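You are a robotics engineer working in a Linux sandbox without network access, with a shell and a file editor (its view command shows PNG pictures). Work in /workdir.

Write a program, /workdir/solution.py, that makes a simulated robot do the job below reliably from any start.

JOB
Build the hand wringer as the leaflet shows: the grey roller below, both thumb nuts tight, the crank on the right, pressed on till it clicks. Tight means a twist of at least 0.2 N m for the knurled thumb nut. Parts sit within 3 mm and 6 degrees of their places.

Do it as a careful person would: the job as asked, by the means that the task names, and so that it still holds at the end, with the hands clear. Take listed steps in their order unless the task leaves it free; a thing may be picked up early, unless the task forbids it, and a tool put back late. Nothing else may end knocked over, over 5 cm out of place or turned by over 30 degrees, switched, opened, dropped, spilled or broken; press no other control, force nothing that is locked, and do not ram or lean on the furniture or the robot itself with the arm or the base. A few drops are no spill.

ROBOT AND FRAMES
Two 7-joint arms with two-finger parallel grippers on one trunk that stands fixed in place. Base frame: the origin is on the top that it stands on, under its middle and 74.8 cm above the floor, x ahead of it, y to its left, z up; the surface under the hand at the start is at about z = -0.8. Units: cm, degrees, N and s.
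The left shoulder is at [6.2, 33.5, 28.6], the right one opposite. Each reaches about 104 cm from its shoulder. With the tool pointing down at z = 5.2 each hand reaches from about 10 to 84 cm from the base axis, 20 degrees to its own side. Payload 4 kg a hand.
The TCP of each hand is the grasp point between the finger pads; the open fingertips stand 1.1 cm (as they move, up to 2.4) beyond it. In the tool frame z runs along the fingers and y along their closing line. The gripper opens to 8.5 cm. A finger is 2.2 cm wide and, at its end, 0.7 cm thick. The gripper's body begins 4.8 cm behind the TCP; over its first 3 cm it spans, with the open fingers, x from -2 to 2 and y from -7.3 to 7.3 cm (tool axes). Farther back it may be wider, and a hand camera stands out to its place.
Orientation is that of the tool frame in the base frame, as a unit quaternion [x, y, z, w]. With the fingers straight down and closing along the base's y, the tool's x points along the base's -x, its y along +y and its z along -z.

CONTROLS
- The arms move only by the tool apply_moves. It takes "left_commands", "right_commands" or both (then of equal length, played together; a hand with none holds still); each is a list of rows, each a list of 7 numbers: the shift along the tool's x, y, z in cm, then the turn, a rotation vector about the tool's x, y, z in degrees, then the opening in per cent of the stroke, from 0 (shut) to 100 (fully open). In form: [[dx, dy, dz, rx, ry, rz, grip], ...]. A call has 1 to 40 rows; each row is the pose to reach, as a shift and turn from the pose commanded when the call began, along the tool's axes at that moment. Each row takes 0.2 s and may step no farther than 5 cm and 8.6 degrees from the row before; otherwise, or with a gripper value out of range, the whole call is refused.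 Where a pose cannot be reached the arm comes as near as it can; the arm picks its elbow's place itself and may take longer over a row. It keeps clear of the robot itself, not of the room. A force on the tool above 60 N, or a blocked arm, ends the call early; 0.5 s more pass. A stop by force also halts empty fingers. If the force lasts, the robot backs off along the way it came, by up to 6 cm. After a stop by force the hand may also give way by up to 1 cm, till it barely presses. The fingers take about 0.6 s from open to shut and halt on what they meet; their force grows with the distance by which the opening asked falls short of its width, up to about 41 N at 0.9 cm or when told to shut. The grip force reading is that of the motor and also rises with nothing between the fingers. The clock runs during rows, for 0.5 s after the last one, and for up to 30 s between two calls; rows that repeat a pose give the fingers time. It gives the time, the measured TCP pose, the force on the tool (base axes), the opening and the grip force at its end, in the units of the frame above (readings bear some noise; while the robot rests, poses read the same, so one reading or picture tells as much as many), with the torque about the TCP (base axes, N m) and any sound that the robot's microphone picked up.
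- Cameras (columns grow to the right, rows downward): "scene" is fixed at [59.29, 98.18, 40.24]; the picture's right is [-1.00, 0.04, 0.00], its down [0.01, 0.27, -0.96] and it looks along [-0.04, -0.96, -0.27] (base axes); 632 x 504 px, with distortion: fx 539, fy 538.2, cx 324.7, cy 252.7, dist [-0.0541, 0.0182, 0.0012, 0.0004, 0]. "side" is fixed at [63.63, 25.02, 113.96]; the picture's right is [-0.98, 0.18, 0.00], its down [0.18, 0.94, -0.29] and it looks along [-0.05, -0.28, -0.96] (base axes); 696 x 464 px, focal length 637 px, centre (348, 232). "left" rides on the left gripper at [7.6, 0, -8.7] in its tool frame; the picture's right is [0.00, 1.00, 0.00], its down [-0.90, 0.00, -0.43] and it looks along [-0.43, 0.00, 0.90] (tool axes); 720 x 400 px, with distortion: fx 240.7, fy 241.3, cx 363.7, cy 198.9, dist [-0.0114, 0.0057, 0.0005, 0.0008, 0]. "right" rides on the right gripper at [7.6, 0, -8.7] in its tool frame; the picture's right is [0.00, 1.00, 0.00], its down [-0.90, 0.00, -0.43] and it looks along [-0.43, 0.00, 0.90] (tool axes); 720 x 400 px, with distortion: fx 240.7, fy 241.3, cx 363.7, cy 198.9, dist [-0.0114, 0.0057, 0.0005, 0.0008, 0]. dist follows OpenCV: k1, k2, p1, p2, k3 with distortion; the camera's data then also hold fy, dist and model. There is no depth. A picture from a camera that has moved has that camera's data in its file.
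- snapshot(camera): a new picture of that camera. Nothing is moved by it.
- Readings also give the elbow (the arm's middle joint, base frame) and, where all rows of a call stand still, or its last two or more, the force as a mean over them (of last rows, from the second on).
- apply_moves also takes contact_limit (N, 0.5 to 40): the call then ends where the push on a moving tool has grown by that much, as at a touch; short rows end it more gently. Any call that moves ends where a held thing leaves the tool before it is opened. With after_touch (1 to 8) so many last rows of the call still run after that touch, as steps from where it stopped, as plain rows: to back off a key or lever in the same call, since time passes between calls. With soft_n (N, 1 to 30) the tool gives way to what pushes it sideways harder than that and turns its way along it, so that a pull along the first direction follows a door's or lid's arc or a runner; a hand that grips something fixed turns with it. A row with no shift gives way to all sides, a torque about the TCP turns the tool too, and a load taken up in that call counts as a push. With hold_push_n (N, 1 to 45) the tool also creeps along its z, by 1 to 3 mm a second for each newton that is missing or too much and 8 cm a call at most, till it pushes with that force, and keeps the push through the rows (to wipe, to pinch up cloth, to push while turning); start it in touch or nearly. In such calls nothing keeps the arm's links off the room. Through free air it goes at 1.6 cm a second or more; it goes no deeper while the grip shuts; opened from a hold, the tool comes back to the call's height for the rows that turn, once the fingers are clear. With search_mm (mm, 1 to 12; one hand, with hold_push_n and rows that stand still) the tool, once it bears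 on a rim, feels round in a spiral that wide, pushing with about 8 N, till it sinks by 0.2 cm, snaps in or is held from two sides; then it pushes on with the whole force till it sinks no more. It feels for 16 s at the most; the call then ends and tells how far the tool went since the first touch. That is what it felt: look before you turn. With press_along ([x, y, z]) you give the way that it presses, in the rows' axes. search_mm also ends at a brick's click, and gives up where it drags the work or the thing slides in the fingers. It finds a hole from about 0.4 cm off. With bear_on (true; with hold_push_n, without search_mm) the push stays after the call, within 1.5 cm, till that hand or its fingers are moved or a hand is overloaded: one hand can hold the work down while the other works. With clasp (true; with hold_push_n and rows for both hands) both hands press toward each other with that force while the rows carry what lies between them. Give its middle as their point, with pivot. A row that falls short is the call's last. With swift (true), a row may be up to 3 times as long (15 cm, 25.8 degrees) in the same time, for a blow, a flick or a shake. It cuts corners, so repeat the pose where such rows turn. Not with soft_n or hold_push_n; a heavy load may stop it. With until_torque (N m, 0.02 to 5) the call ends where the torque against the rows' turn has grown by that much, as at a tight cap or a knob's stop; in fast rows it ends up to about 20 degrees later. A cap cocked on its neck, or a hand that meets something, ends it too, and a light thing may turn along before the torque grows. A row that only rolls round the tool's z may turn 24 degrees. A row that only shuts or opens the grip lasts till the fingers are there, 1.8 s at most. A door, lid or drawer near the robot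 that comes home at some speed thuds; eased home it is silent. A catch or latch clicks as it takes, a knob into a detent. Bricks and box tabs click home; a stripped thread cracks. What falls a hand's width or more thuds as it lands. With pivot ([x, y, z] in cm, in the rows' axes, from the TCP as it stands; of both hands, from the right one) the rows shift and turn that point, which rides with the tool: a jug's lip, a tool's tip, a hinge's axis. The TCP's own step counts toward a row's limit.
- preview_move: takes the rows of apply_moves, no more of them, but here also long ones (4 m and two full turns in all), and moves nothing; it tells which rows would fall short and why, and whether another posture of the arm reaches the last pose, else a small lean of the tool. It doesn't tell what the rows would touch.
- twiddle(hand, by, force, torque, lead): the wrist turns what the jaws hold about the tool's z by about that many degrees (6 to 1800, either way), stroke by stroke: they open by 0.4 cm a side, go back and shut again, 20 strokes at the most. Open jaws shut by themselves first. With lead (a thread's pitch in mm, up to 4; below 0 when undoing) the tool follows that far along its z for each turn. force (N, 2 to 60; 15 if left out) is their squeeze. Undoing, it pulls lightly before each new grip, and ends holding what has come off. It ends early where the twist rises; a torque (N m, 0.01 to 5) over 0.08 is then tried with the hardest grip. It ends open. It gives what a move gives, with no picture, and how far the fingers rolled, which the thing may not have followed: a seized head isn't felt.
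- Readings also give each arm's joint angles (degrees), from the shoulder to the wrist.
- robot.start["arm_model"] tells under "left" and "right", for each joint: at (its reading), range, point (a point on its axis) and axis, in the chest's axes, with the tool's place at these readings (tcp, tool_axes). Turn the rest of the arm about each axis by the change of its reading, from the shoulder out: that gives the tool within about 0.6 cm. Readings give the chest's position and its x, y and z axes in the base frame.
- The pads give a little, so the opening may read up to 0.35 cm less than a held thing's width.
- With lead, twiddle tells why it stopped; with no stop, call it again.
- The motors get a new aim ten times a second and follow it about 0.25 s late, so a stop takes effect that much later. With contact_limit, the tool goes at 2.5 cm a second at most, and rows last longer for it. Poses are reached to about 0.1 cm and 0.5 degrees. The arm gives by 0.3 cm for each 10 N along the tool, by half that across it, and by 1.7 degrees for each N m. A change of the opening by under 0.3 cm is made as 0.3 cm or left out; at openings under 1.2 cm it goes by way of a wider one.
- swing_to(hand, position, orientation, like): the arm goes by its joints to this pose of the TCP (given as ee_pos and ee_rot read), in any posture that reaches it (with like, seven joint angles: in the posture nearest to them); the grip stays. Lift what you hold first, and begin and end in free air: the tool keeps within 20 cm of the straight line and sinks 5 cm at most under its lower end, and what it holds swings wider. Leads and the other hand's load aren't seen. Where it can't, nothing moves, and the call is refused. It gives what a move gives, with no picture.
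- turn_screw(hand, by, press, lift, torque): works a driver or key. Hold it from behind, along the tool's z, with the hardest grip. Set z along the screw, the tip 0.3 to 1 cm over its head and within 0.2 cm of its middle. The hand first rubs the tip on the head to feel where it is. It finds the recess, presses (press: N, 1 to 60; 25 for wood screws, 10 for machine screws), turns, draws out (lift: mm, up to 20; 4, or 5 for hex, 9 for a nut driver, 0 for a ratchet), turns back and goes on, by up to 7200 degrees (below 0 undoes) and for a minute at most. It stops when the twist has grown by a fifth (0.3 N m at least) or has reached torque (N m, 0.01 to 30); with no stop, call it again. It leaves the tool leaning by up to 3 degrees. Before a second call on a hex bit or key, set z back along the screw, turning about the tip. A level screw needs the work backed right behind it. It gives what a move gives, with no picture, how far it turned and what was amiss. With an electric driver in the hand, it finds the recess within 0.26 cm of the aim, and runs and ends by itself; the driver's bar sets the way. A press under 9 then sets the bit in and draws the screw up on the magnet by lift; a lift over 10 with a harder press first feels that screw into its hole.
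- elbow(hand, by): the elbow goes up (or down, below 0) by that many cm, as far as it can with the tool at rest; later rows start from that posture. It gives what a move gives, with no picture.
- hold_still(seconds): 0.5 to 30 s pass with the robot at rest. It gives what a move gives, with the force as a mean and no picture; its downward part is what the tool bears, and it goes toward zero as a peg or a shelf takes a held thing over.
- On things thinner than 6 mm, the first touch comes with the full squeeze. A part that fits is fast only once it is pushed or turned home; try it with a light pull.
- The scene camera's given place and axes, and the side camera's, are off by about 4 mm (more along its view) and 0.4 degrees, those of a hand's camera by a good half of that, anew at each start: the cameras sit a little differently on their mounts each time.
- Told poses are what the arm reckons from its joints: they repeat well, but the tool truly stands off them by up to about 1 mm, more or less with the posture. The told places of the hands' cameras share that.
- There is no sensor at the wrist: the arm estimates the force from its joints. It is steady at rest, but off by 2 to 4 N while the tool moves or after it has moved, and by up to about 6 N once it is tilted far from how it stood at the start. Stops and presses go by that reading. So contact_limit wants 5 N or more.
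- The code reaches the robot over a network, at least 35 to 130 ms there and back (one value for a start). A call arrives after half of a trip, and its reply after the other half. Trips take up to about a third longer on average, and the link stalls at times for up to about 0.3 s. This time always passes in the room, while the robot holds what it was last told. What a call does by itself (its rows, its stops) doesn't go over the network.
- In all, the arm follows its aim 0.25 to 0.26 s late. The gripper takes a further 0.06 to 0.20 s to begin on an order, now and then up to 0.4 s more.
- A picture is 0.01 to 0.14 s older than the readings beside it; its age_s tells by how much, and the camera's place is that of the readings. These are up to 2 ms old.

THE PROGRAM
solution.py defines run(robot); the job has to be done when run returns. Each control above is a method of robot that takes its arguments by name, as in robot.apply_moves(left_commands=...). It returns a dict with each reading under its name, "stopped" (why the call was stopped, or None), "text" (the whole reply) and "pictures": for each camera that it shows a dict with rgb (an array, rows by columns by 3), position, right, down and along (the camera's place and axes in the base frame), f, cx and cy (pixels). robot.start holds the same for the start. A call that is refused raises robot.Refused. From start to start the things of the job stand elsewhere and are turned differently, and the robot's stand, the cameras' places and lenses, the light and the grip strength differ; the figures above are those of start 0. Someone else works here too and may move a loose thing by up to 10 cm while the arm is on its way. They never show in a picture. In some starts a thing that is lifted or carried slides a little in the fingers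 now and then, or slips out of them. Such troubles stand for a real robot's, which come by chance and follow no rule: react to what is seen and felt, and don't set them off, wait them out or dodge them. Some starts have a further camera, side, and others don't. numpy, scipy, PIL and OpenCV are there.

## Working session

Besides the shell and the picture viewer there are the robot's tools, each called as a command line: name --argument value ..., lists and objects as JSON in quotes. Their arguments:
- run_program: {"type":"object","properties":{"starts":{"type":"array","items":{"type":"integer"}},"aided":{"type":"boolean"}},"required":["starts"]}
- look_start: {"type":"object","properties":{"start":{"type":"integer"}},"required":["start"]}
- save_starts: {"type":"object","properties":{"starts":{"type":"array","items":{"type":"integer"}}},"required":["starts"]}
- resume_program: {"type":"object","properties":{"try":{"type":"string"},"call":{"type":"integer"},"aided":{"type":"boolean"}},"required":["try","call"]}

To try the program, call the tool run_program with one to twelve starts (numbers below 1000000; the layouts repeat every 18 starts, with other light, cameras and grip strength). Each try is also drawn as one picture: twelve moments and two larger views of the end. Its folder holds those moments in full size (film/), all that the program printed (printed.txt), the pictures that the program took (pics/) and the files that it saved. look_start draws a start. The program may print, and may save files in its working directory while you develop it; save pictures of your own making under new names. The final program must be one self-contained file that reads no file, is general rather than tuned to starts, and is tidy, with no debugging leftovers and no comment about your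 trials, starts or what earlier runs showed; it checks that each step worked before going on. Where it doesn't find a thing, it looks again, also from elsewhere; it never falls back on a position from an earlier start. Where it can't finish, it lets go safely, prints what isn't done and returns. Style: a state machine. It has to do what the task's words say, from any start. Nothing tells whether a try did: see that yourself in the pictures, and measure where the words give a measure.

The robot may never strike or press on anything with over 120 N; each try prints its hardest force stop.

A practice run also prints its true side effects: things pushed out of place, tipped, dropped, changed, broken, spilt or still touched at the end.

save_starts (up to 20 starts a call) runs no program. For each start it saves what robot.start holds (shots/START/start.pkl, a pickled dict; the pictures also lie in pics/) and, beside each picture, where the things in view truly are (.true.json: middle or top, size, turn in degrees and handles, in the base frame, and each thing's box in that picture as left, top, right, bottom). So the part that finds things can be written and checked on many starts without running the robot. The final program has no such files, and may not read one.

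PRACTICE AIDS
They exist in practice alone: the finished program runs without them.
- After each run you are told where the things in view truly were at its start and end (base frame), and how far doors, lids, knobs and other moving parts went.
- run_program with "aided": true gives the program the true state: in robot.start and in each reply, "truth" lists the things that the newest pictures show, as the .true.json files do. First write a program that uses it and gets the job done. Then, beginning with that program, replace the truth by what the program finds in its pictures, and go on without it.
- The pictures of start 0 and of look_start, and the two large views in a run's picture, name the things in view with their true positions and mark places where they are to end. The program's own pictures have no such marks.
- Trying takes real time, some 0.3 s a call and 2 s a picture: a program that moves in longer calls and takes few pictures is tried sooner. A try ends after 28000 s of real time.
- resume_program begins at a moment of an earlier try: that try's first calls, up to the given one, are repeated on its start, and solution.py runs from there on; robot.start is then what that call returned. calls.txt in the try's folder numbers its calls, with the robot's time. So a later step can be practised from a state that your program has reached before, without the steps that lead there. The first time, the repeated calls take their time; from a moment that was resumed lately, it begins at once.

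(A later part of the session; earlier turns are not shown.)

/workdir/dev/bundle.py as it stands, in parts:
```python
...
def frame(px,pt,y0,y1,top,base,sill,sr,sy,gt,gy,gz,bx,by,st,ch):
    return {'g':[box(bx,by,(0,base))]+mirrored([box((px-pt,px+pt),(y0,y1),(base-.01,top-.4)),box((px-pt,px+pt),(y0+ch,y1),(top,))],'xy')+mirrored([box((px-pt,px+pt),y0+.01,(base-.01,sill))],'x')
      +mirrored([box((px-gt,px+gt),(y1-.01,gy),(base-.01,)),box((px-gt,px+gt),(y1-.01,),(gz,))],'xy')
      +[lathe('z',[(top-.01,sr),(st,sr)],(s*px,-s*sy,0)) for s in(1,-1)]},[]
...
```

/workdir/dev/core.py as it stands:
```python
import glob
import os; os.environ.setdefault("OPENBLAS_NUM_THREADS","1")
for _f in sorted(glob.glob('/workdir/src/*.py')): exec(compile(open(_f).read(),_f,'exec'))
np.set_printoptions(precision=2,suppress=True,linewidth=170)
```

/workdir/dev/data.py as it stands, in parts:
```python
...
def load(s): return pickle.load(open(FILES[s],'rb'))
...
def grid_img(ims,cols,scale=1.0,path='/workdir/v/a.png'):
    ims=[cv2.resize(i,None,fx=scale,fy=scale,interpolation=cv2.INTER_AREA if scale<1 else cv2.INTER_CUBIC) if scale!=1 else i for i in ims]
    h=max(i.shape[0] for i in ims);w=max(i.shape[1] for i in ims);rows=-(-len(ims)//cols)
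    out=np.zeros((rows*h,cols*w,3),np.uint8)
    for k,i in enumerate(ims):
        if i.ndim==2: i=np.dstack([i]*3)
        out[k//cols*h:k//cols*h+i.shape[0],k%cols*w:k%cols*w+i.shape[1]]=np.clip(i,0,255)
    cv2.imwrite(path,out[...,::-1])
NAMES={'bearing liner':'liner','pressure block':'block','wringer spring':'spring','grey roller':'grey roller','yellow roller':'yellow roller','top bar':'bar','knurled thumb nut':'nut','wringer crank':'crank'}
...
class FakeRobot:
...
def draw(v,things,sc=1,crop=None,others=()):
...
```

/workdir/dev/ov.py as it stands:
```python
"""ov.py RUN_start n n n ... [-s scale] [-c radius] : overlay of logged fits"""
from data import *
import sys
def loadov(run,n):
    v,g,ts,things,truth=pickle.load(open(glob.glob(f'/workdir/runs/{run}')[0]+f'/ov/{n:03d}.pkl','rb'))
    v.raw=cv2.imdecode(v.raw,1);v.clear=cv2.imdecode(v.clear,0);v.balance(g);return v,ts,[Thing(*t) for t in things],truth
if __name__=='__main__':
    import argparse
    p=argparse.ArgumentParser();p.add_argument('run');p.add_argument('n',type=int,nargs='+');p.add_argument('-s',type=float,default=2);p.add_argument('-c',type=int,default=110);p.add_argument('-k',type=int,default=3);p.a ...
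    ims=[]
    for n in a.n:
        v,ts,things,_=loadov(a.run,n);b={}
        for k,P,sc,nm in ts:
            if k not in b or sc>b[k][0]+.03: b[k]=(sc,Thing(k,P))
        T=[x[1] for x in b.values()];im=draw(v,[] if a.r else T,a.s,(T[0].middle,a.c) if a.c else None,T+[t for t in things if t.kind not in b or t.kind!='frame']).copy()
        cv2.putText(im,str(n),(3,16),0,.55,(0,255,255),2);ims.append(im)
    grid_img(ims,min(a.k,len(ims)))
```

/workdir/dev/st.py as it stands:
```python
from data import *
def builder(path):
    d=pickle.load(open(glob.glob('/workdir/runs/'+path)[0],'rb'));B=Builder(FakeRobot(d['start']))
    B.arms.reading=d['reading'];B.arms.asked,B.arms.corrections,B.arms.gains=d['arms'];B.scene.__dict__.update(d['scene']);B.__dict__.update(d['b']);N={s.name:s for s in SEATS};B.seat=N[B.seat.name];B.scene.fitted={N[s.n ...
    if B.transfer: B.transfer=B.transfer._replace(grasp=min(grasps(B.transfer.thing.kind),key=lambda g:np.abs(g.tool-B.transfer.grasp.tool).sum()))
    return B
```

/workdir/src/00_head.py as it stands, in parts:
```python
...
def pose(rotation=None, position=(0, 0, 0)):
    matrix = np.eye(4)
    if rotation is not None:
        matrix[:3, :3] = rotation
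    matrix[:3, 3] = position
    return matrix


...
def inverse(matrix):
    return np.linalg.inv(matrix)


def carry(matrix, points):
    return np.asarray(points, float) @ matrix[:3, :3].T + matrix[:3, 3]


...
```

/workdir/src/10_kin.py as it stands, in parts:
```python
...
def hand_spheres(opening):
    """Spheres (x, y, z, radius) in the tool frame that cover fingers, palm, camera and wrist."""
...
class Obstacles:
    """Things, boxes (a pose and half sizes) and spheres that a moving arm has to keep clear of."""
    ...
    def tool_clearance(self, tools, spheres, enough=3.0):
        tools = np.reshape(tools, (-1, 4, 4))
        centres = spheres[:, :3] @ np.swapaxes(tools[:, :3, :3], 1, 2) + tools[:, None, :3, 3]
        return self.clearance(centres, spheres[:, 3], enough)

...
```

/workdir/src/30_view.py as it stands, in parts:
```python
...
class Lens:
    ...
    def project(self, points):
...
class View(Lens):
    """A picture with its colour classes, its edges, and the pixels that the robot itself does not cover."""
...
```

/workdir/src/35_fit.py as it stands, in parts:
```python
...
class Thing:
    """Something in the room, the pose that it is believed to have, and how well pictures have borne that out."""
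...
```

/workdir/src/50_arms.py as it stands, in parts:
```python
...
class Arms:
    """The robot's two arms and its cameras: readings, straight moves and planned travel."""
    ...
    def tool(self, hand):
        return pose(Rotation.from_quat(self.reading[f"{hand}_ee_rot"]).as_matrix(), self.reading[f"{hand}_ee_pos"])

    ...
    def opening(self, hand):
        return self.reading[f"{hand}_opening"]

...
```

```bash
cd /workdir && awk '/== right liner/{c++} c>=1&&c<=3' runs/031_start1/log.txt | cut -c1-200 | head -50; awk '/== yellow/{c=1} /== left pressure/{c=0} c' runs/031_start1/log.txt | cut -c1-200
```

```text
== right liner: left cost 28.1 fitting False lean 30>30 w3.4
  [36] approach t=110 cpu=36 
    search liner 0.84 err[-2.31 -1.74  0.01] tilt89/90 yaw29.4
  [38] grip t=120 cpu=36 
      #39 apply_moves left {'contact_limit': 8.0} F[-2.1, -0.6, 0.3] M[0.11, -0.03, 0.09] o5.44 p[88.23, 10.85, 2.61] 
right liner: the fingers did not close on it as expected
  [40] recover t=124 cpu=36 
  [42] inspect t=127 cpu=36 
    identify liner 0.80 err[-0.08  0.13 -0.06] tilt90/90 yaw28.8 at[96.7 13.   0.7] lean90
  [46] choose t=132 cpu=37 
== right liner: left cost 31.0 fitting False lean 45>45 w3.4
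  [46] approach t=132 cpu=41 
    search liner 0.80 err[-0.49  0.23 -0.11] tilt91/90 yaw-2.1
  [48] grip t=140 cpu=41 
      #49 apply_moves left {'contact_limit': 8.0} F[-0.5, -0.9, 2.7] M[0.22, 0.1, 0.2] o5.4 p[92.54, 15.53, 1.86] 
right liner: the fingers did not close on it as expected
  [49] recover t=144 cpu=41 
  [51] inspect t=147 cpu=41 
    identify liner 0.75 err[-0.1   0.08  0.01] tilt90/90 yaw40.3 at[96.7 13.   0.8] lean90
  [55] choose t=153 cpu=43 
== right liner: left cost 31.5 fitting False lean 45>45 w3.4
  [55] approach t=153 cpu=46 
    search liner 0.54 err[ 0.74 -0.02  0.03] tilt86/90 yaw4.1
  [57] grip t=160 cpu=47 
      #58 apply_moves left {'contact_limit': 8.0} F[-3.9, -0.6, -0.3] M[0.18, -0.52, 0.29] o5.4 p[96.33, 13.81, 2.42] 
  [59] lift t=166 cpu=47 
  [60] carry_over t=168 cpu=47 
    fit liner 0.59 d[ 0.03  0.04 -0.03][-0.2 -0.4 -0.1] err[-0.54 -0.59 -0.08] tilt90/95 yaw15.1
    search liner 0.80 err[-0.03  0.03  0.11] tilt95/95 yaw2.0
  [62] replan t=173 cpu=47 
  [62] carry_over t=173 cpu=51 
    fit liner 0.82 d[-0.01 -0.01  0.01][-0.5 -0.5 -0.7] err[0.03 0.11 0.16] tilt91/89 yaw29.7
    search liner 0.82 err[0.03 0.11 0.17] tilt91/89 yaw16.2
  [64] set_down t=178 cpu=51 
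      #65 apply_moves left {'contact_limit': 5} F[-1.0, -0.9, 1.0] M[0.22, -0.05, 0.0] o3.38 p[21.93, 14.79, 3.43] stopped in row 6 (left hand): the force on the tool changed by as much as was asked; 
    search liner 0.84 err[-0.05 -0.02  0.  ] tilt90/90 yaw20.9
  [68] choose t=184 cpu=51 
== yellow roller: left cost 3.5 fitting True lean 15>15 w4.0
  [105] approach t=265 cpu=58 
    search yellow roller 0.84 err[-0.09 -0.02 -0.  ] tilt0/90 yaw-0.2
  [107] grip t=272 cpu=58 
      #108 apply_moves left {'contact_limit': 8.0} F[-1.0, -0.1, 1.0] M[-0.05, 0.0, 0.09] o6.01 p[28.73, 26.48, 3.9] 
  [109] lift t=277 cpu=58 
  [110] carry_over t=279 cpu=58 
    fit yellow roller 0.77 d[ 0.02 -0.01 -0.07][ 0.1  0.8 -0.2] err[-0.03 -0.01  0.09] tilt1/89 yaw0.2
    search yellow roller 0.77 err[-0.02 -0.01  0.12] tilt1/89 yaw0.1
    fit frame 0.46 d[0.03 0.01 0.07][-0.   0.   0.3] err[-0.06  0.02  0.06] tilt0/0 yaw-0.1
    search frame 0.45 err[-0.08  0.02  0.01] tilt0/0 yaw-0.1
  [112] align t=282 cpu=59 [9.82 0.08 0.9 ]
      #113 apply_moves left {'contact_limit': 8.0} F[-0.7, -0.7, -4.5] M[0.24, -0.07, 0.1] o4.0 p[47.21, 9.12, 16.87] 
    fit yellow roller 0.76 d[-0.01  0.04 -0.03][-0.   0.   0.1] err[0.01 0.01 0.08] tilt0/90 yaw-0.2
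    search yellow roller 0.77 err[0.02 0.01 0.09] tilt0/90 yaw-0.2
    fit frame 0.42 d[-0.01  0.01  0.05][ 0.   0.  -0.1] err[-0.08  0.02  0.05] tilt0/0 yaw-0.3
    search frame 0.40 err[-0.06  0.07  0.01] tilt0/0 yaw0.1
    search frame 0.26 err[-1.18  0.23 -0.12] tilt0/0 yaw-0.7
    search frame 0.23 err[-20.49  -0.4   -0.15] tilt0/0 yaw24.3
yellow roller: the frame is not where it stood
  [116] recover t=284 cpu=60 [7.11 0.03 0.16]
  [117] replan t=288 cpu=60 [9.81 0.09 0.26]
  [117] carry_over t=288 cpu=61 
    fit yellow roller 0.76 d[-0.04 -0.02  0.  ][-0.  -0.2  0. ] err[-0.    0.03  0.03] tilt0/90 yaw-0.2
    search yellow roller 0.76 err[-0.01  0.03  0.03] tilt0/90 yaw-0.2
    fit frame 0.46 d[ 0.02 -0.02  0.07][ 0.   0.  -0.2] err[-0.05 -0.01  0.06] tilt0/0 yaw-0.3
    search frame 0.45 err[-0.07 -0.01  0.01] tilt0/0 yaw-0.3
  [119] align t=289 cpu=61 [9.78 0.06 0.28]
      #120 apply_moves left {'contact_limit': 8.0} F[-0.4, -0.9, -3.6] M[0.07, -0.12, 0.37] o4.0 p[47.26, 9.13, 16.85] 
    fit yellow roller 0.77 d[ 0.   -0.   -0.03][ 0.   0.1 -0. ] err[-0.   -0.01  0.07] tilt0/90 yaw-0.2
    search yellow roller 0.78 err[-0.   -0.01  0.08] tilt0/90 yaw-0.2
    fit frame 0.43 d[ 0.01 -0.    0.04][ 0.  0. -0.] err[-0.05 -0.01  0.04] tilt0/0 yaw-0.3
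    search frame 0.42 err[-0.05  0.02  0.01] tilt0/0 yaw-0.1
  [121] insert t=291 cpu=62 [7.13 0.04 0.09]
      #122 apply_moves left {'contact_limit': 8.0} F[-0.9, -1.4, -1.5] M[0.35, -0.03, 0.12] o4.0 p[47.25, 9.1, 9.86] stopped in row 26 (left hand): the force on the tool changed by as much as was aske
  [122] release t=297 cpu=62 [0.14 0.05 0.36]
    search yellow roller 0.78 err[-0.01  0.03  0.  ] tilt0/90 yaw-0.5
    search yellow roller 0.77 err[0.04 0.02 0.12] tilt1/90 yaw-0.5
  [125] choose t=300 cpu=62 
```

```bash
cd /workdir/dev && python3 ov.py 031_start1 38 48 57 114 -k 2 -s 1 -c 0; cat > /tmp/t.py <<'EOF'
from ov import *
for n in (25,30,32,36,38,48,57,62):
    try: v,ts,things,truth=loadov('031_start1',n)
    except Exception as e: continue
    print(n,[(t['centre'],t['yaw'],t['tilt']) for t in truth if t['name']=='bearing liner'],[Thing(k,P).middle for k,P,s,nm in ts if k=='liner'][:1],[t.middle for t in things if t.kind=='liner'])
EOF
PYTHONPATH=. python3 /tmp/t.py; sed -n 36,60p ../runs/031_start1/calls.txt | cut -c1-220
```

```text
36 110.5 s snapshot
37 119.5 s apply_moves
38 119.6 s snapshot
39 123.1 s apply_moves
40 124.5 s apply_moves
41 125.6 s apply_moves
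42 127.1 s apply_moves
43 128.5 s apply_moves
44 128.6 s snapshot
45 131.7 s apply_moves
46 131.9 s snapshot
47 140.2 s apply_moves
48 140.4 s snapshot
49 144.0 s apply_moves
50 145.4 s apply_moves
51 146.8 s apply_moves
52 148.0 s apply_moves
53 148.1 s snapshot
54 152.8 s apply_moves
55 152.9 s snapshot
56 160.4 s apply_moves
57 160.5 s snapshot
58 164.9 s apply_moves
59 166.1 s apply_moves
60 167.5 s apply_movesTraceback (most recent call last):
  File "/tmp/t.py", line 1, in <module>
    from ov import *
  File "/workdir/dev/ov.py", line 2, in <module>
    from data import *
  File "/workdir/dev/data.py", line 2, in <module>
    from core import *
  File "/workdir/dev/core.py", line 3, in <module>
    for _f in sorted(glob.glob('/workdir/src/*.py')): exec(compile(open(_f).read(),_f,'exec'))
                                                      ~~~~^^^^^^^^^^^^^^^^^^^^^^^^^^^^^^^^^^^^
  File "/workdir/src/00_head.py", line 12, in <module>
    import cv2
ModuleNotFoundError: No module named 'cv2'
```

View /workdir/v/a.png

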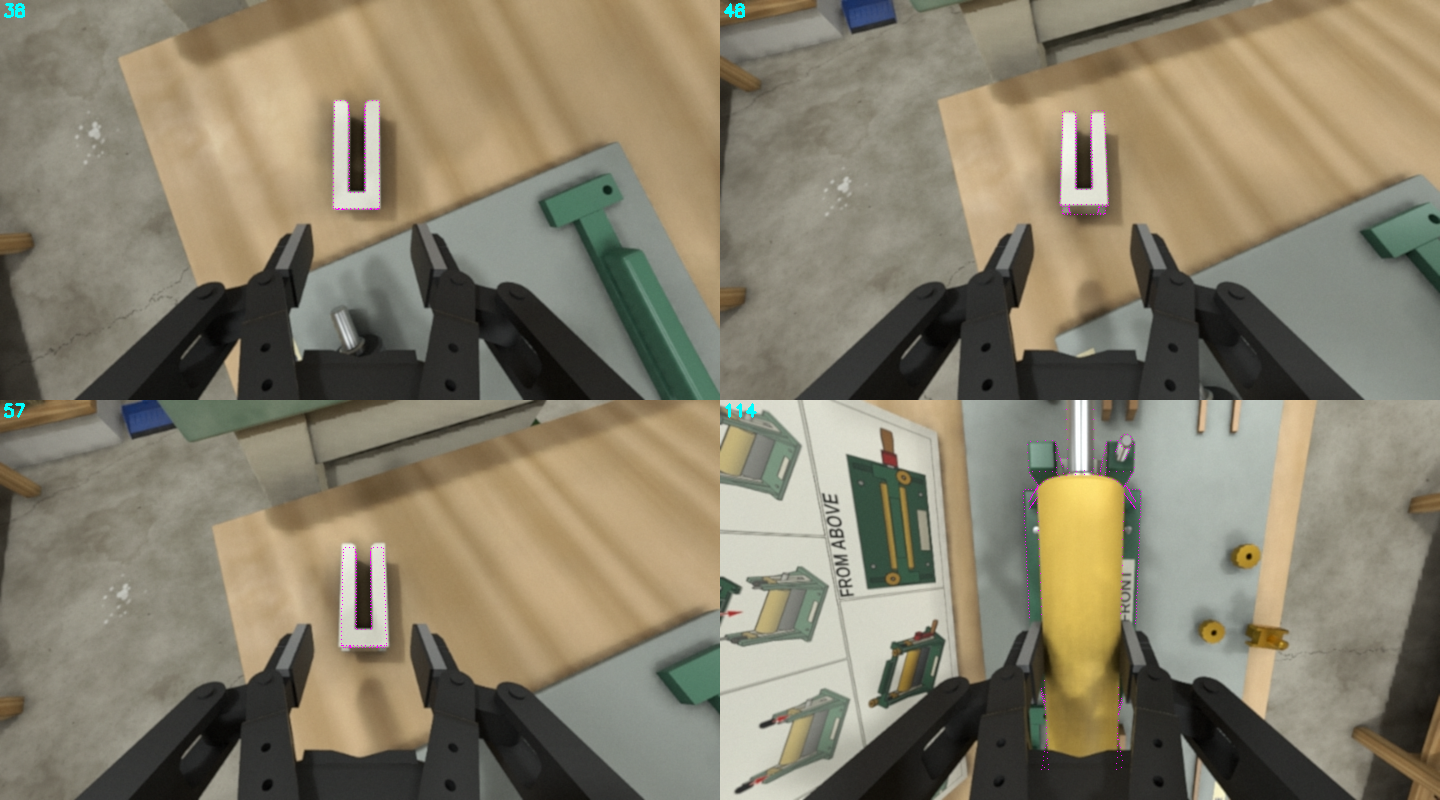

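```bash
cd /workdir/dev && cat > t.py <<'EOF'
from ov import *
for n in (25,30,32,36,38,48,57,62):
    try: v,ts,things,truth=loadov('031_start1',n)
    except Exception as e: continue
    print(n,[(t['centre'],t['yaw'],t['tilt']) for t in truth if t['name']=='bearing liner'],[Thing(k,P).middle for k,P,s,nm in ts if k=='liner'][:1],[t.middle for t in things if t.kind=='liner'],'cam in tool',(inverse(v.tool)@v.told)[:3,3],'tool',v.tool[:3,3])
EOF
python3 t.py; ls ../runs/031_start1/ ../runs/031_start1/pics | head -60 | tr '\n' ' '; cat ../runs/031_start1/pics/*38*json
```

```text
25 [([91.2, 8.2, 0.8], 63.0, 90), ([70.9, 10.3, 4.7], 175.0, 0)] [array([70.95, 10.36,  4.66])] [array([91.27,  8.25,  0.77]), array([70.95, 10.36,  4.66])] cam in tool [ 7.43 -0.03 -8.79] tool [70.81 10.27 15.  ]
30 [([91.2, 8.2, 0.8], 63.0, 90), ([56.2, 7.3, 22.6], 169.0, 2)] [array([56.19,  7.33, 22.61])] [array([91.27,  8.25,  0.77])] cam in tool [ 7.4  -0.05 -8.75] tool [56.27  7.35 27.05]
32 [([91.2, 8.2, 0.8], 63.0, 90), ([56.3, 7.2, 19.0], 169.0, 0)] [array([56.34,  7.26, 19.01])] [array([91.27,  8.25,  0.77])] cam in tool [ 7.37 -0.02 -8.77] tool [56.34  7.35 23.42]
36 [([91.2, 8.2, 0.8], 63.0, 90), ([56.3, 7.3, 6.9], 169.0, 0)] [array([56.29,  7.32,  6.85])] [array([56.28,  7.35,  6.84]), array([91.27,  8.25,  0.77])] cam in tool [ 7.39 -0.05 -8.78] tool [56.17  7.47 17.33]
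38 [([93.8, 10.4, 0.8], -107.0, 90), ([56.3, 7.3, 6.9], 169.0, 0)] [array([91.49,  8.66,  0.81])] [array([56.28,  7.35,  6.84]), array([91.49,  8.66,  0.81])] cam in tool [ 7.43 -0.04 -8.78] tool [85.53 12.1   7.75]
48 [([96.8, 12.9, 0.8], -35.0, 90), ([56.3, 7.3, 6.9], 169.0, 0)] [array([96.31, 13.13,  0.69])] [array([56.28,  7.35,  6.84]), array([96.31, 13.13,  0.69])] cam in tool [ 7.04 -0.01 -8.53] tool [89.63 17.68  6.57]
57 [([96.8, 12.9, 0.8], -35.0, 90), ([56.3, 7.3, 6.9], 169.0, 0)] [array([97.54, 12.88,  0.83])] [array([56.28,  7.35,  6.84]), array([97.54, 12.88,  0.83])] cam in tool [ 8.81 -0.41 -9.96] tool [91.92 15.97  6.12]
62 [([22.0, 14.7, 4.8], 50.0, 95), ([56.3, 7.3, 6.9], 169.0, 0)] [array([21.46, 14.11,  4.72])] [array([56.28,  7.35,  6.84])] cam in tool [ 7.44 -0.01 -8.81] tool [22.4  15.14  6.38]
../runs/031_start1/: calls.txt film film.png log.txt ov pics printed.txt solution.py st018_choose.pkl st018_inspect.pkl st023_choose.pkl st032_insert.pkl st036_choose.pkl st040_recover.pkl st042_inspect.pkl st046_choose.pkl st049_recover.pkl st051_inspect.pkl st055_choose.pkl st062_replan.pkl st068_choose.pkl st079_choose.pkl st088_insert.pkl st092_choose.pkl st101_insert.pkl st105_choose.pkl st116_recover.pkl st117_replan.pkl st121_insert.pkl st125_choose.pkl st134_insert.pkl st138_choose.pkl st148_insert.pkl st152_choose.pkl st160_replan.pkl st164_insert.pkl st167_insert.pkl st170_insert.pkl st173_insert.pkl st174_recover.pkl st175_replan.pkl st179_insert.pkl st182_insert.pkl st186_choose.pkl st196_insert.pkl st200_choose.pkl st207_recover.pkl st209_inspect.pkl st217_choose.pkl st225_replan.pkl st229_insert.pkl st233_choose.pkl st244_insert.pkl st262_choose.pkl st272_insert.pkl st290_choose.pkl st302_choose.pkl st310_recover.pkl st311_replan.pkl {"position":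 [25.61, 5.21, 23.12], "right": [0.1438, 0.8705, 0.4708], "down": [0.8611, -0.3446, 0.3739], "along": [0.4877, 0.3516, -0.7991], "f": 240.7, "cx": 363.7, "cy": 198.9, "fy": 241.3, "dist": [-0.0114, 0.0057, 0.0005, 0.0008, 0], "model": "radial", "age_s": 0.135}{"position": [35.09, 17.03, 30.42], "right": [-0.9849, -0.1735, 0.001], "down": [-0.173, 0.9819, -0.0764], "along": [0.0123, -0.0755, -0.9971], "f": 240.7, "cx": 363.7, "cy": 198.9, "fy": 241.3, "dist": [-0.0114, 0.0057, 0.0005, 0.0008, 0], "model": "radial", "age_s": 0.12}{"position": [33.71, -1.87, 26.02], "right": [-0.9853, 0.1711, -0.0055], "down": [0.0923, 0.5577, 0.8249], "along": [0.1442, 0.8122, -0.5653], "f": 240.7, "cx": 363.7, "cy": 198.9, "fy": 241.3, "dist": [-0.0114, 0.0057, 0.0005, 0.0008, 0], "model": "radial", "age_s": 0.13}{"position": [37.16, 9.12, 26.5], "right": [-0.2046, -0.9733, -0.1048], "down": [-0.9641, 0.1818, 0.1935], "along": [-0.1693, 0.1406, -0.9755], "f": 240.7, "cx": 363.7, "cy": 198.9, "fy": 241.3, "dist": [-0.0114, 0.0057, 0.0005, 0.0008, 0], "model": "radial", "age_s": 0.113}
```

```bash
cd /workdir/dev && cat > t.py <<'EOF'
from ov import *
ims=[]
for n in (90,104):
    v,ts,things,truth=loadov('031_start0',n)
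    ims.append(draw(v,[t for t in things if t.kind in('holder','block','frame')],2,(Thing(*ts[0][:2]).middle,130),things))
    print([(t.kind,t.middle) for t in things if t.kind=='holder'],[(t['name'],t['centre'],t['size']) for t in truth if t['name'] not in NAMES])
grid_img(ims,2)
EOF
python3 t.py; awk '/== crank/{c++} c>=2' ../runs/031_start1/log.txt | cut -c1-190 | head -90
```

```text
[('holder', array([ 59.56, -16.52,   1.12])), ('holder', array([33.62,  9.89,  1.12]))] [('wringer frame', [44.5, -6.1, 7.9], [22.0, 12.0, 15.6]), ('wringer board', [47.3, -3.3, 0.7], [74.0, 32.0, 3.0]), ('hand wringer leaflet', [24.2, -22.3, 12.4], [42.0, 19.3, 26.5]), ('drip header pipe', [42.5, -24.0, -26.7], [40.8, 8.0, 8.5])]
[('holder', array([ 59.56, -16.52,   1.12])), ('holder', array([33.62,  9.89,  1.12]))] [('wringer frame', [44.5, -6.1, 7.9], [22.0, 12.0, 15.6]), ('wringer board', [47.3, -3.3, 0.7], [74.0, 32.0, 3.0]), ('hand wringer leaflet', [24.2, -22.3, 12.4], [42.0, 19.3, 26.5]), ('drip header pipe', [42.5, -24.0, -26.7], [40.8, 8.0, 8.5])]
== crank: left cost 3.8 fitting True lean 5>15 w2.36
  [302] approach t=834 cpu=81 
    search crank 0.84 err[-0.02  0.03 -0.05] tilt87/88 yaw-0.2
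  [305] grip t=846 cpu=81 
      #306 apply_moves left {'contact_limit': 8.0} F[-0.4, -0.4, 0.6] M[0.06, 0.11, 0.16] o4.32 p[24.68, 6.93, 3.53] 
  [307] lift t=851 cpu=81 
  [308] carry_over t=852 cpu=81 
    fit crank 0.47 d[ 0.01 -0.01 -0.05][-0.2  0.2  0.6] err[ 0.02 -0.04  0.08] tilt75/89 yaw-1.1
    search crank 0.51 err[ 0.16  0.06 -0.2 ] tilt74/89 yaw-2.4
  [310] back_up t=861 cpu=81 [4.48 0.09 1.  ]
crank: there is no clear way for the right arm
  [310] recover t=861 cpu=81 [4.48 0.09 1.  ]
  [311] replan t=862 cpu=81 [4.5  0.03 0.9 ]
  [311] carry_over t=862 cpu=82 
    fit crank 0.56 d[-0.07  0.05  0.03][-1.1 -1.6  0.9] err[ 0.03  0.07 -0.  ] tilt74/90 yaw-2.2
    search crank 0.57 err[ 0.04  0.06 -0.04] tilt74/90 yaw-2.6
  [313] back_up t=864 cpu=82 [4.42 0.07 1.66]
      #315 apply_moves right {'contact_limit': 8.0} F[3.0, -0.5, 0.4] M[-0.14, 0.02, 0.21] o0.0 p[59.26, 6.16, 10.47] 
  [315] align t=872 cpu=82 [4.42 0.04 1.66]
      #316 apply_moves left {'contact_limit': 8.0} F[-1.3, -0.9, -0.6] M[0.04, -0.19, -0.02] o2.38 p[31.82, 11.74, 10.17] 
    fit crank 0.63 d[-0.03  0.02 -0.01][-0.4  0.2  0.2] err[0.1  0.02 0.01] tilt75/88 yaw-1.6
    search crank 0.63 err[0.11 0.02 0.01] tilt75/88 yaw-1.6
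  [317] insert t=874 cpu=82 [2.09 0.07 0.5 ]
      #318 apply_moves left {'contact_limit': 8.0} F[-3.0, -0.8, -4.1] M[0.16, -0.16, -0.06] o2.41 p[33.94, 11.33, 10.18] stopped in row 17 (left hand): the force on the tool changed by as m
  [318] press t=879 cpu=82 [-0.08  0.06  0.4 ]
      #319 apply_moves left {} F[-6.4, -1.8, -2.7] M[0.36, -0.01, -0.18] o2.41 p[33.96, 11.35, 10.17] 
      #320 apply_moves left {} F[-15.4, 0.2, -1.6] M[0.18, -0.1, -0.13] o2.41 p[34.04, 11.35, 10.16] 
      #321 apply_moves left {} F[-17.2, 0.8, -3.5] M[0.18, 0.04, -0.01] o2.41 p[34.07, 11.4, 10.14] 
      #322 apply_moves left {} F[-19.8, 1.8, -1.9] M[0.1, 0.26, -0.1] o2.41 p[34.17, 11.35, 10.11] heard: snap
      #323 apply_moves left {} F[-7.4, -1.1, -3.8] M[0.16, 0.14, -0.25] o2.41 p[34.05, 11.38, 10.15] 
      #324 apply_moves left {} F[-3.8, -1.7, -2.4] M[0.2, 0.09, -0.24] o2.41 p[34.01, 11.35, 10.14] 
  [325] turn_down t=888 cpu=82 [-0.18  0.08  0.21]
  [334] release t=903 cpu=82 [-0.15  0.11  0.15]
    search crank 0.49 err[-0.02 -0.18  0.  ] tilt1/90 yaw-1.1
    search crank 0.69 err[-0.07  0.02  0.24] tilt6/90 yaw-0.8
  [337] inspect t=905 cpu=83 
    fit frame 0.71 d[0.   0.05 0.08][ 0.1  0.1 -0.3] err[0.   0.04 0.07] tilt0/0 yaw-0.6
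    search crank 0.81 err[-0.06  0.06  0.03] tilt6/90 yaw-0.8
    search crank 0.83 err[-0.07  0.08 -0.  ] tilt7/90 yaw-0.1
  [342] choose t=920 cpu=84 
== crank: left cost 3.7 fitting True lean 16>21 w2.36
  [342] approach t=920 cpu=84 
    search crank 0.81 err[-0.06  0.09  0.03] tilt6/90 yaw-0.4
  [344] grip t=925 cpu=85 
      #345 apply_moves left {'contact_limit': 8.0} F[-0.8, -0.2, 0.1] M[-0.02, 0.03, 0.12] o4.32 p[34.21, 11.46, 10.42] 
  [346] back_up t=930 cpu=85 [0.06 0.2  0.64]
      #348 apply_moves right {'contact_limit': 8.0} F[0.7, -2.1, 0.9] M[0.01, -0.02, 0.1] o0.0 p[59.18, 6.24, 10.43] 
  [348] insert t=938 cpu=85 [0.06 0.2  0.64]
      #349 apply_moves left {'contact_limit': 8.0} F[-1.3, -1.5, -0.3] M[0.22, -0.07, -0.01] o2.41 p[34.34, 11.86, 10.42] stopped in row 8 (left hand): the force on the tool changed by as mu
  [349] press t=940 cpu=85 [-0.02  0.06  0.24]
      #350 apply_moves left {} F[-8.3, -0.4, 1.7] M[0.18, -0.11, -0.01] o2.41 p[34.34, 11.85, 10.42] 
      #351 apply_moves left {} F[-13.4, 0.1, 3.7] M[0.21, -0.04, 0.02] o2.41 p[34.37, 11.86, 10.42] 
      #352 apply_moves left {} F[-18.1, 0.7, 4.9] M[0.22, 0.08, 0.03] o2.41 p[34.39, 11.86, 10.4] 
      #353 apply_moves left {} F[-22.4, 1.7, 5.0] M[0.22, 0.29, -0.01] o2.41 p[34.44, 11.85, 10.36] 
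      #354 apply_moves left {} F[-24.9, 1.3, 7.1] M[0.32, 0.41, -0.1] o2.41 p[34.58, 11.83, 10.35] 
      #355 apply_moves left {} F[-24.5, -0.3, 5.0] M[0.17, 0.4, -0.1] o2.41 p[34.99, 11.76, 10.25] 
      #356 apply_moves left {} F[-34.2, 2.5, 8.3] M[0.17, 0.51, -0.06] o2.41 p[35.03, 11.74, 10.24] 
      #357 apply_moves left {} F[-41.6, 0.8, 8.2] M[0.17, 0.61, -0.04] o2.41 p[35.09, 11.74, 10.25] 
      #358 apply_moves left {} F[-47.6, 2.4, 10.7] M[0.19, 0.65, 0.02] o2.41 p[35.13, 11.74, 10.25] 
      #359 apply_moves left {} F[-3.7, -0.2, 1.3] M[0.19, 0.21, -0.01] o2.41 p[34.98, 11.77, 10.25] heard: pop | stops so far: 1 | stopped in row 4 (right hand): the arm was blocked; the com
      #360 apply_moves right {} F[0.3, -0.5, -0.2] M[-0.24, -0.04, 0.2] o0.0 p[62.78, 5.0, 10.67] stops so far: 1
crank: it did not click
  [360] recover t=956 cpu=85 [-0.59  0.34  3.55]
      #361 apply_moves left {} F[-1.0, -1.6, -0.7] M[0.25, 0.03, 0.02] o2.41 p[30.21, 12.77, 10.22] stops so far: 1
  [361] replan t=958 cpu=85 [4.31 0.36 3.11]
  [361] carry_over t=958 cpu=85 
      #362 apply_moves left {} F[-0.6, -1.3, 4.0] M[0.28, 0.05, -0.01] o2.41 p[29.8, 12.19, 10.66] stops so far: 1
    fit crank 0.24 d[-0.01  0.   -0.  ][ 0.  -0.7  0.1] err[ 0.56 -0.14 -0.1 ] tilt15/92 yaw8.2
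    search crank 0.73 err[-0.13  0.11 -0.37] tilt15/92 yaw7.3
    fit frame 0.70 d[-0.02 -0.12  0.06][ 0.   0.  -0.3] err[-0.02  0.03  0.06] tilt0/0 yaw0.1
  [363] replan t=960 cpu=85 [5.4  0.16 2.91]
  [363] carry_over t=960 cpu=87 
      #364 apply_moves left {} F[0.1, -1.1, 1.6] M[0.09, 0.28, -0.04] o2.41 p[30.7, 12.02, 10.42] stops so far: 1
    fit crank 0.78 d[ 0.01 -0.01  0.01][ 0.1 -1.1  0. ] err[-0.08  0.15 -0.39] tilt15/89 yaw-5.4
    search crank 0.78 err[-0.08  0.14 -0.36] tilt15/89 yaw-5.3
    fit frame 0.61 d[-0.01  0.05  0.03][0.  0.  0.2] err[-0.04  0.08  0.03] tilt0/0 yaw0.3
    search frame 0.62 err[-0.01  0.08  0.  ] tilt0/0 yaw0.3
  [365] back_up t=963 cpu=88 [4.57 0.13 0.56]
      #366 apply_moves right {} F[0.5, -1.6, 0.4] M[-0.05, 0.15, 0.21] o0.0 p[63.05, 5.38, 10.28] stops so far: 1
      #367 apply_moves right {'contact_limit': 8.0} F[4.1, 0.2, 0.3] M[-0.02, 0.17, 0.27] o0.0 p[59.16, 6.09, 10.34] stops so far: 1
  [367] align t=967 cpu=88 [4.56 0.16 0.85]
      #368 apply_moves left {'contact_limit': 8.0} F[-0.2, -0.6, 0.8] M[0.07, 0.16, 0.07] o2.41 p[33.09, 11.56, 10.43] stops so far: 1
    fit crank 0.78 d[ 0.01  0.   -0.  ][-0.   0.1  0. ] err[-0.04  0.19 -0.39] tilt15/89 yaw-4.8
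    search crank 0.73 err[ 0.33  0.04 -0.12] tilt15/89 yaw-5.7
    fit frame 0.58 d[ 0.01 -0.05  0.02][-0.   0.  -0.2] err[-0.03  0.04  0.01] tilt0/0 yaw0.1
    search frame 0.58 err[-0.03  0.04 -0.  ] tilt0/0 yaw0.1
  [369] insert t=969 cpu=88 [2.1  0.07 0.3 ]
      #370 apply_moves left {'contact_limit': 8.0} F[-0.8, -1.1, -2.2] M[0.28, -0.04, 0.2] o2.41 p[33.45, 11.52, 10.43] stops so far: 1 | stopped in row 7 (left hand): the force on the tool 
      #371 apply_moves left {} F[0.6, -1.8, -2.0] M[0.56, 0.06, 0.22] o2.41 p[33.06, 11.51, 10.45] stops so far: 1
    fit crank 0.78 d[ 0.01  0.01 -0.  ][-0.  0.  0.] err[-0.04  0.12 -0.38] tilt15/89 yaw-4.3
```

View /workdir/v/a.png

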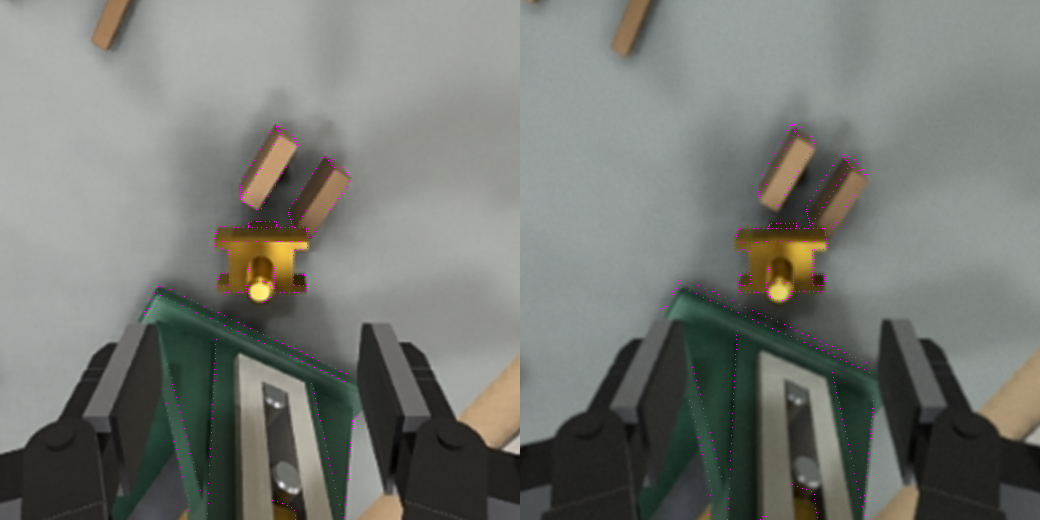

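```bash
cd /workdir/dev && cat > t.py <<'EOF'
from st import *
for f in ('091','105'):
    B=builder(f'031_start0/st{f}_recover.pkl');h=B.transfer.hand;T=B.arms.tool(h);S=hand_spheres(B.arms.opening(h))
    print(h,'in frame',(inverse(B.scene.frame.pose)@T)[:3,3],'goal',(inverse(B.scene.frame.pose)@B.transfer.thing.pose@B.transfer.grasp.tool)[:3,3])
    for t in B.scene.things()+[B.transfer.thing]:
        g=np.array([Obstacles([t]).tool_clearance(T,S[i:i+1])[0] for i in range(len(S))])
        if g.min()<1.5:
            P=carry(inverse(T)@t.pose,t.shape.points);s=S[g.argmin()]
            print('  ',t.kind,g.min().round(2),s,'nearest pt',P[np.linalg.norm(P-s[:3],axis=1).argmin()])
EOF
python3 t.py; grep -A1 "#91 \|#105 " ../runs/031_start0/log.txt | cut -c100-500
```

```text
left in frame [-15.22  -3.65   5.76] goal [-15.2   -3.52   4.6 ]
   frame 1.09 [-1.8 -2.  -8.6  2.2] nearest pt [-4.94 -1.11 -8.04]
   block 1.23 [0.75 3.08 1.69 0.36] nearest pt [0.75 1.71 2.51]
right in frame [-14.86  -3.42   5.61] goal [-14.94  -3.31   4.65]
   frame 0.93 [-1.8 -2.  -8.6  2.2] nearest pt [-4.77 -1.14 -8.06]
   block 1.06 [-0.75  3.06  1.7   0.36] nearest pt [-0.76  1.77  2.3 ]
7.55, -14.36, 5.84] stopped in row 5 (left hand): the force on the tool changed by as much as was asked; the commanded pose now lies on the row's line, as far along as the tool got


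.33, -14.36, 5.67] stopped in row 5 (right hand): the force on the tool changed by as much as was asked; the commanded pose now lies on the row's line, as far along as the tool got
```

```bash
cd /workdir/dev && cat > t.py <<'EOF'
from data import *
ims=[]
for k in (0,2,5):
    s,log=load(k);A=Arms(FakeRobot(s));v=View('scene',s['pictures']['scene'],np.eye(4),np.ones(3));T=A.tool('left');sc=4
    im=cv2.resize(v.raw,None,fx=sc,fy=sc,interpolation=cv2.INTER_CUBIC);im=np.uint8(255*(im/255)**.6)
    for x in range(-8,12,2):
        for z in range(-20,4,2):
            p=np.int32((v.project(carry(T,(x,0,z)))+.5)*sc);cv2.circle(im,p.tolist(),1,(255,0,0) if x and z%10 else (0,255,0),-1)
    c=np.int32(v.project(carry(T,(0,0,-10)))*sc);im=np.pad(im,((400,400),(400,400),(0,0)));ims.append(im[c[1]+50:c[1]+750,c[0]+150:c[0]+650]);print(T[:3,3],carry(inverse(T),v.pose[:3,3]))
grid_img(ims,3)
EOF
python3 t.py
```

```text
[45.2   8.23 35.08] [-14.09  89.95  -5.16]
[54.16  2.85 29.66] [-112.24   26.11  -40.08]
[44.77 10.58 30.03] [36.16 76.87 -3.79]
```

View /workdir/v/a.png

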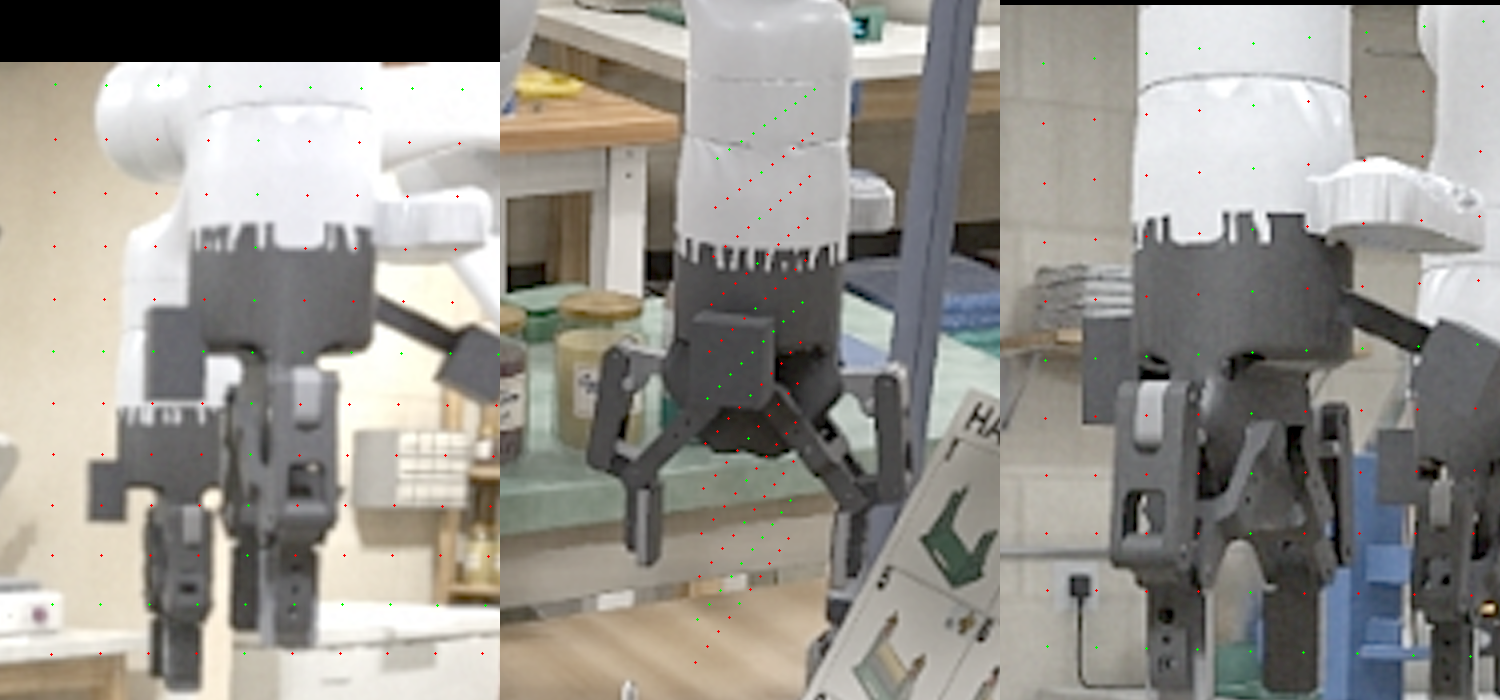

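```bash
cd /workdir && awk '/== left thumb/{c++} /== right thumb/{c=0} c>=1' runs/031_start4/log.txt | cut -c1-150 | grep -v "^    search frame" | head -52; awk '/turn_down/{c++} c>=1' runs/031_start2/log.txt | cut -c1-150; grep "== crank" runs/031_start2/log.txt; cd dev; python3 ov.py 031_start4 210 213 216 141 143 146 -k 3 -s 4 -c 55
```

```text
== left thumb nut: right cost 3.0 fitting True lean 0>0 w2.58
  [203] approach t=421 cpu=55 
    search nut 0.87 err[ 0.05 -0.02 -0.  ] tilt0/0 yaw44.5
  [205] grip t=425 cpu=56 
      #206 apply_moves right {'contact_limit': 8.0} F[-1.0, 0.8, -1.2] M[-0.16, -0.14, 0.04] o4.56 p[62.03, 7.42, 3.62] 
  [207] lift t=430 cpu=56 
  [208] carry_over t=432 cpu=56 
    fit nut 0.76 d[ 0.06 -0.    0.03][ 0.  -0.3 -0. ] err[-0.09  0.04  0.04] tilt0/0 yaw44.8
    search nut 0.78 err[-0.07 -0.01 -0.04] tilt2/0 yaw44.8
    fit frame 0.73 d[ 0.12 -0.   -0.06][-0.   0.  -0.6] err[ 0.03  0.04 -0.03] tilt0/0 yaw-0.2
  [210] align t=434 cpu=56 [3.11 0.09 0.13]
      #211 elbow right {'by': 20} F[-1.4, 2.1, -1.4] M[-0.19, 0.12, 0.02] o2.51 p[50.99, -7.26, 21.44] right hand out of reach, approached as far as t
      joints [21.0, 33.6, -14.4, 78.8, 8.2, 68.7, 76.6] [0.554, 0.833, 0.001, -0.003]
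      #212 apply_moves right {'contact_limit': 8.0} F[-0.7, 1.9, -2.9] M[-0.23, 0.07, 0.08] o2.51 p[51.01, -7.23, 19.62] 
    fit nut 0.77 d[-0.04 -0.   -0.02][ 0.  -0.6 -0. ] err[0.01 0.06 0.08] tilt1/0 yaw44.8
    search nut 0.78 err[ 0.04 -0.02 -0.  ] tilt2/0 yaw44.8
    fit frame 0.76 d[ 0.01  0.02 -0.06][-0.   0.   0.1] err[ 0.04  0.05 -0.04] tilt0/0 yaw-0.1
  [213] insert t=437 cpu=56 [1.26 0.01 0.52]
      #214 apply_moves right {'contact_limit': 8.0} F[0.7, 1.1, -0.7] M[0.0, 0.32, -0.1] o2.51 p[50.99, -7.22, 19.17] stopped in row 10 (right hand): 
    fit nut 0.72 d[ 0.06 -0.03  0.03][-0. -0. -0.] err[0.01 0.01 0.13] tilt1/0 yaw44.9
    search nut 0.73 err[ 0.03 -0.05  0.04] tilt1/0 yaw44.9
    fit frame 0.78 d[-0.04 -0.03 -0.1 ][-0.  0. -0.] err[ 0.    0.02 -0.07] tilt0/0 yaw-0.1
  [216] insert t=441 cpu=56 [1.44 0.09 0.88]
      #217 apply_moves right {'contact_limit': 12.0} F[-0.2, 1.9, 0.2] M[-0.08, -0.09, 0.08] o2.51 p[51.04, -7.28, 19.18] stopped in row 9 (right hand
    fit nut 0.75 d[0.02 0.01 0.02][ 0.  -0.3  0. ] err[-0.02  0.08  0.13] tilt1/0 yaw44.8
    search nut 0.78 err[ 0.02 -0.01 -0.01] tilt3/0 yaw44.8
    fit frame 0.76 d[ 0.04  0.05 -0.07][-0.  0. -0.] err[ 0.04  0.06 -0.04] tilt0/0 yaw-0.1
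  [219] insert t=445 cpu=56 [1.3  0.1  0.57]
      #220 apply_moves right {'contact_limit': 16.0} F[-0.9, 3.9, -1.2] M[-0.53, 0.25, 0.18] o2.51 p[51.04, -7.3, 19.21] stopped in row 13 (right hand
    fit nut 0.76 d[-0.03  0.01 -0.01][-0.  -0.4 -0. ] err[-0.06  0.01  0.04] tilt0/0 yaw44.9
    search nut 0.77 err[-0.01 -0.08 -0.09] tilt3/0 yaw44.9
    fit frame 0.73 d[ 0.02 -0.03 -0.07][-0.  0.  0.] err[ 0.06  0.03 -0.04] tilt0/0 yaw-0.1
  [222] insert t=450 cpu=57 [1.31 0.2  0.26]
      #223 apply_moves right {'contact_limit': 20.0} F[-3.7, 2.2, -1.7] M[-0.32, -0.36, 0.17] o2.51 p[51.07, -7.39, 19.25] stopped in row 15 (right ha
left thumb nut: it jams 0.9 cm short of its seat
  [223] recover t=453 cpu=57 [0.85 0.06 0.15]
  [224] replan t=454 cpu=57 [2.95 0.07 0.15]
  [224] carry_over t=454 cpu=60 
    fit nut 0.75 d[0.13 0.   0.07][-0.   0.9  0. ] err[-0.11  0.02  0.06] tilt1/0 yaw-44.5
    search nut 0.78 err[-0.07 -0.02 -0.05] tilt2/0 yaw-44.5
  [226] set_down t=460 cpu=60 
      #227 apply_moves right {'contact_limit': 5} F[-0.8, 1.9, 0.0] M[-0.26, -0.1, -0.09] o2.51 p[71.04, -15.12, 3.85] stopped in row 7 (right hand): 
    search nut 0.86 err[-0.   -0.02 -0.01] tilt0/0 yaw-44.5
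  [230] choose t=465 cpu=60 
== left thumb nut: right cost 2.8 fitting True lean 0>0 w2.58
  [230] approach t=465 cpu=60 
    search nut 0.79 err[-0.    0.01  0.  ] tilt1/0 yaw15.5
  [232] grip t=467 cpu=60 
      #233 apply_moves right {'contact_limit': 8.0} F[-2.2, 1.4, -0.1] M[-0.26, -0.13, 0.09] o4.65 p[71.04, -14.89, 3.65] 
  [234] lift t=471 cpu=60 
  [235] carry_over t=473 cpu=60 
    fit nut 0.79 d[-0.02 -0.01 -0.01][ 0.  -0.4  0. ] err[-0.01 -0.02  0.08] tilt0/1 yaw14.9
  [218] turn_down t=622 cpu=36 [-0.37  0.12  0.48]
  [218] release t=622 cpu=36 [-0.37  0.12  0.48]
    search crank 0.78 err[-0.03 -0.04  0.16] tilt74/90 yaw-0.9
    search crank 0.78 err[-0.05 -0.07  0.14] tilt75/90 yaw-0.9
  [221] choose t=624 cpu=36 
  [221] finish t=624 cpu=36 
The wringer is built.
== crank: left cost 3.9 fitting True lean 5>15 w2.36
```

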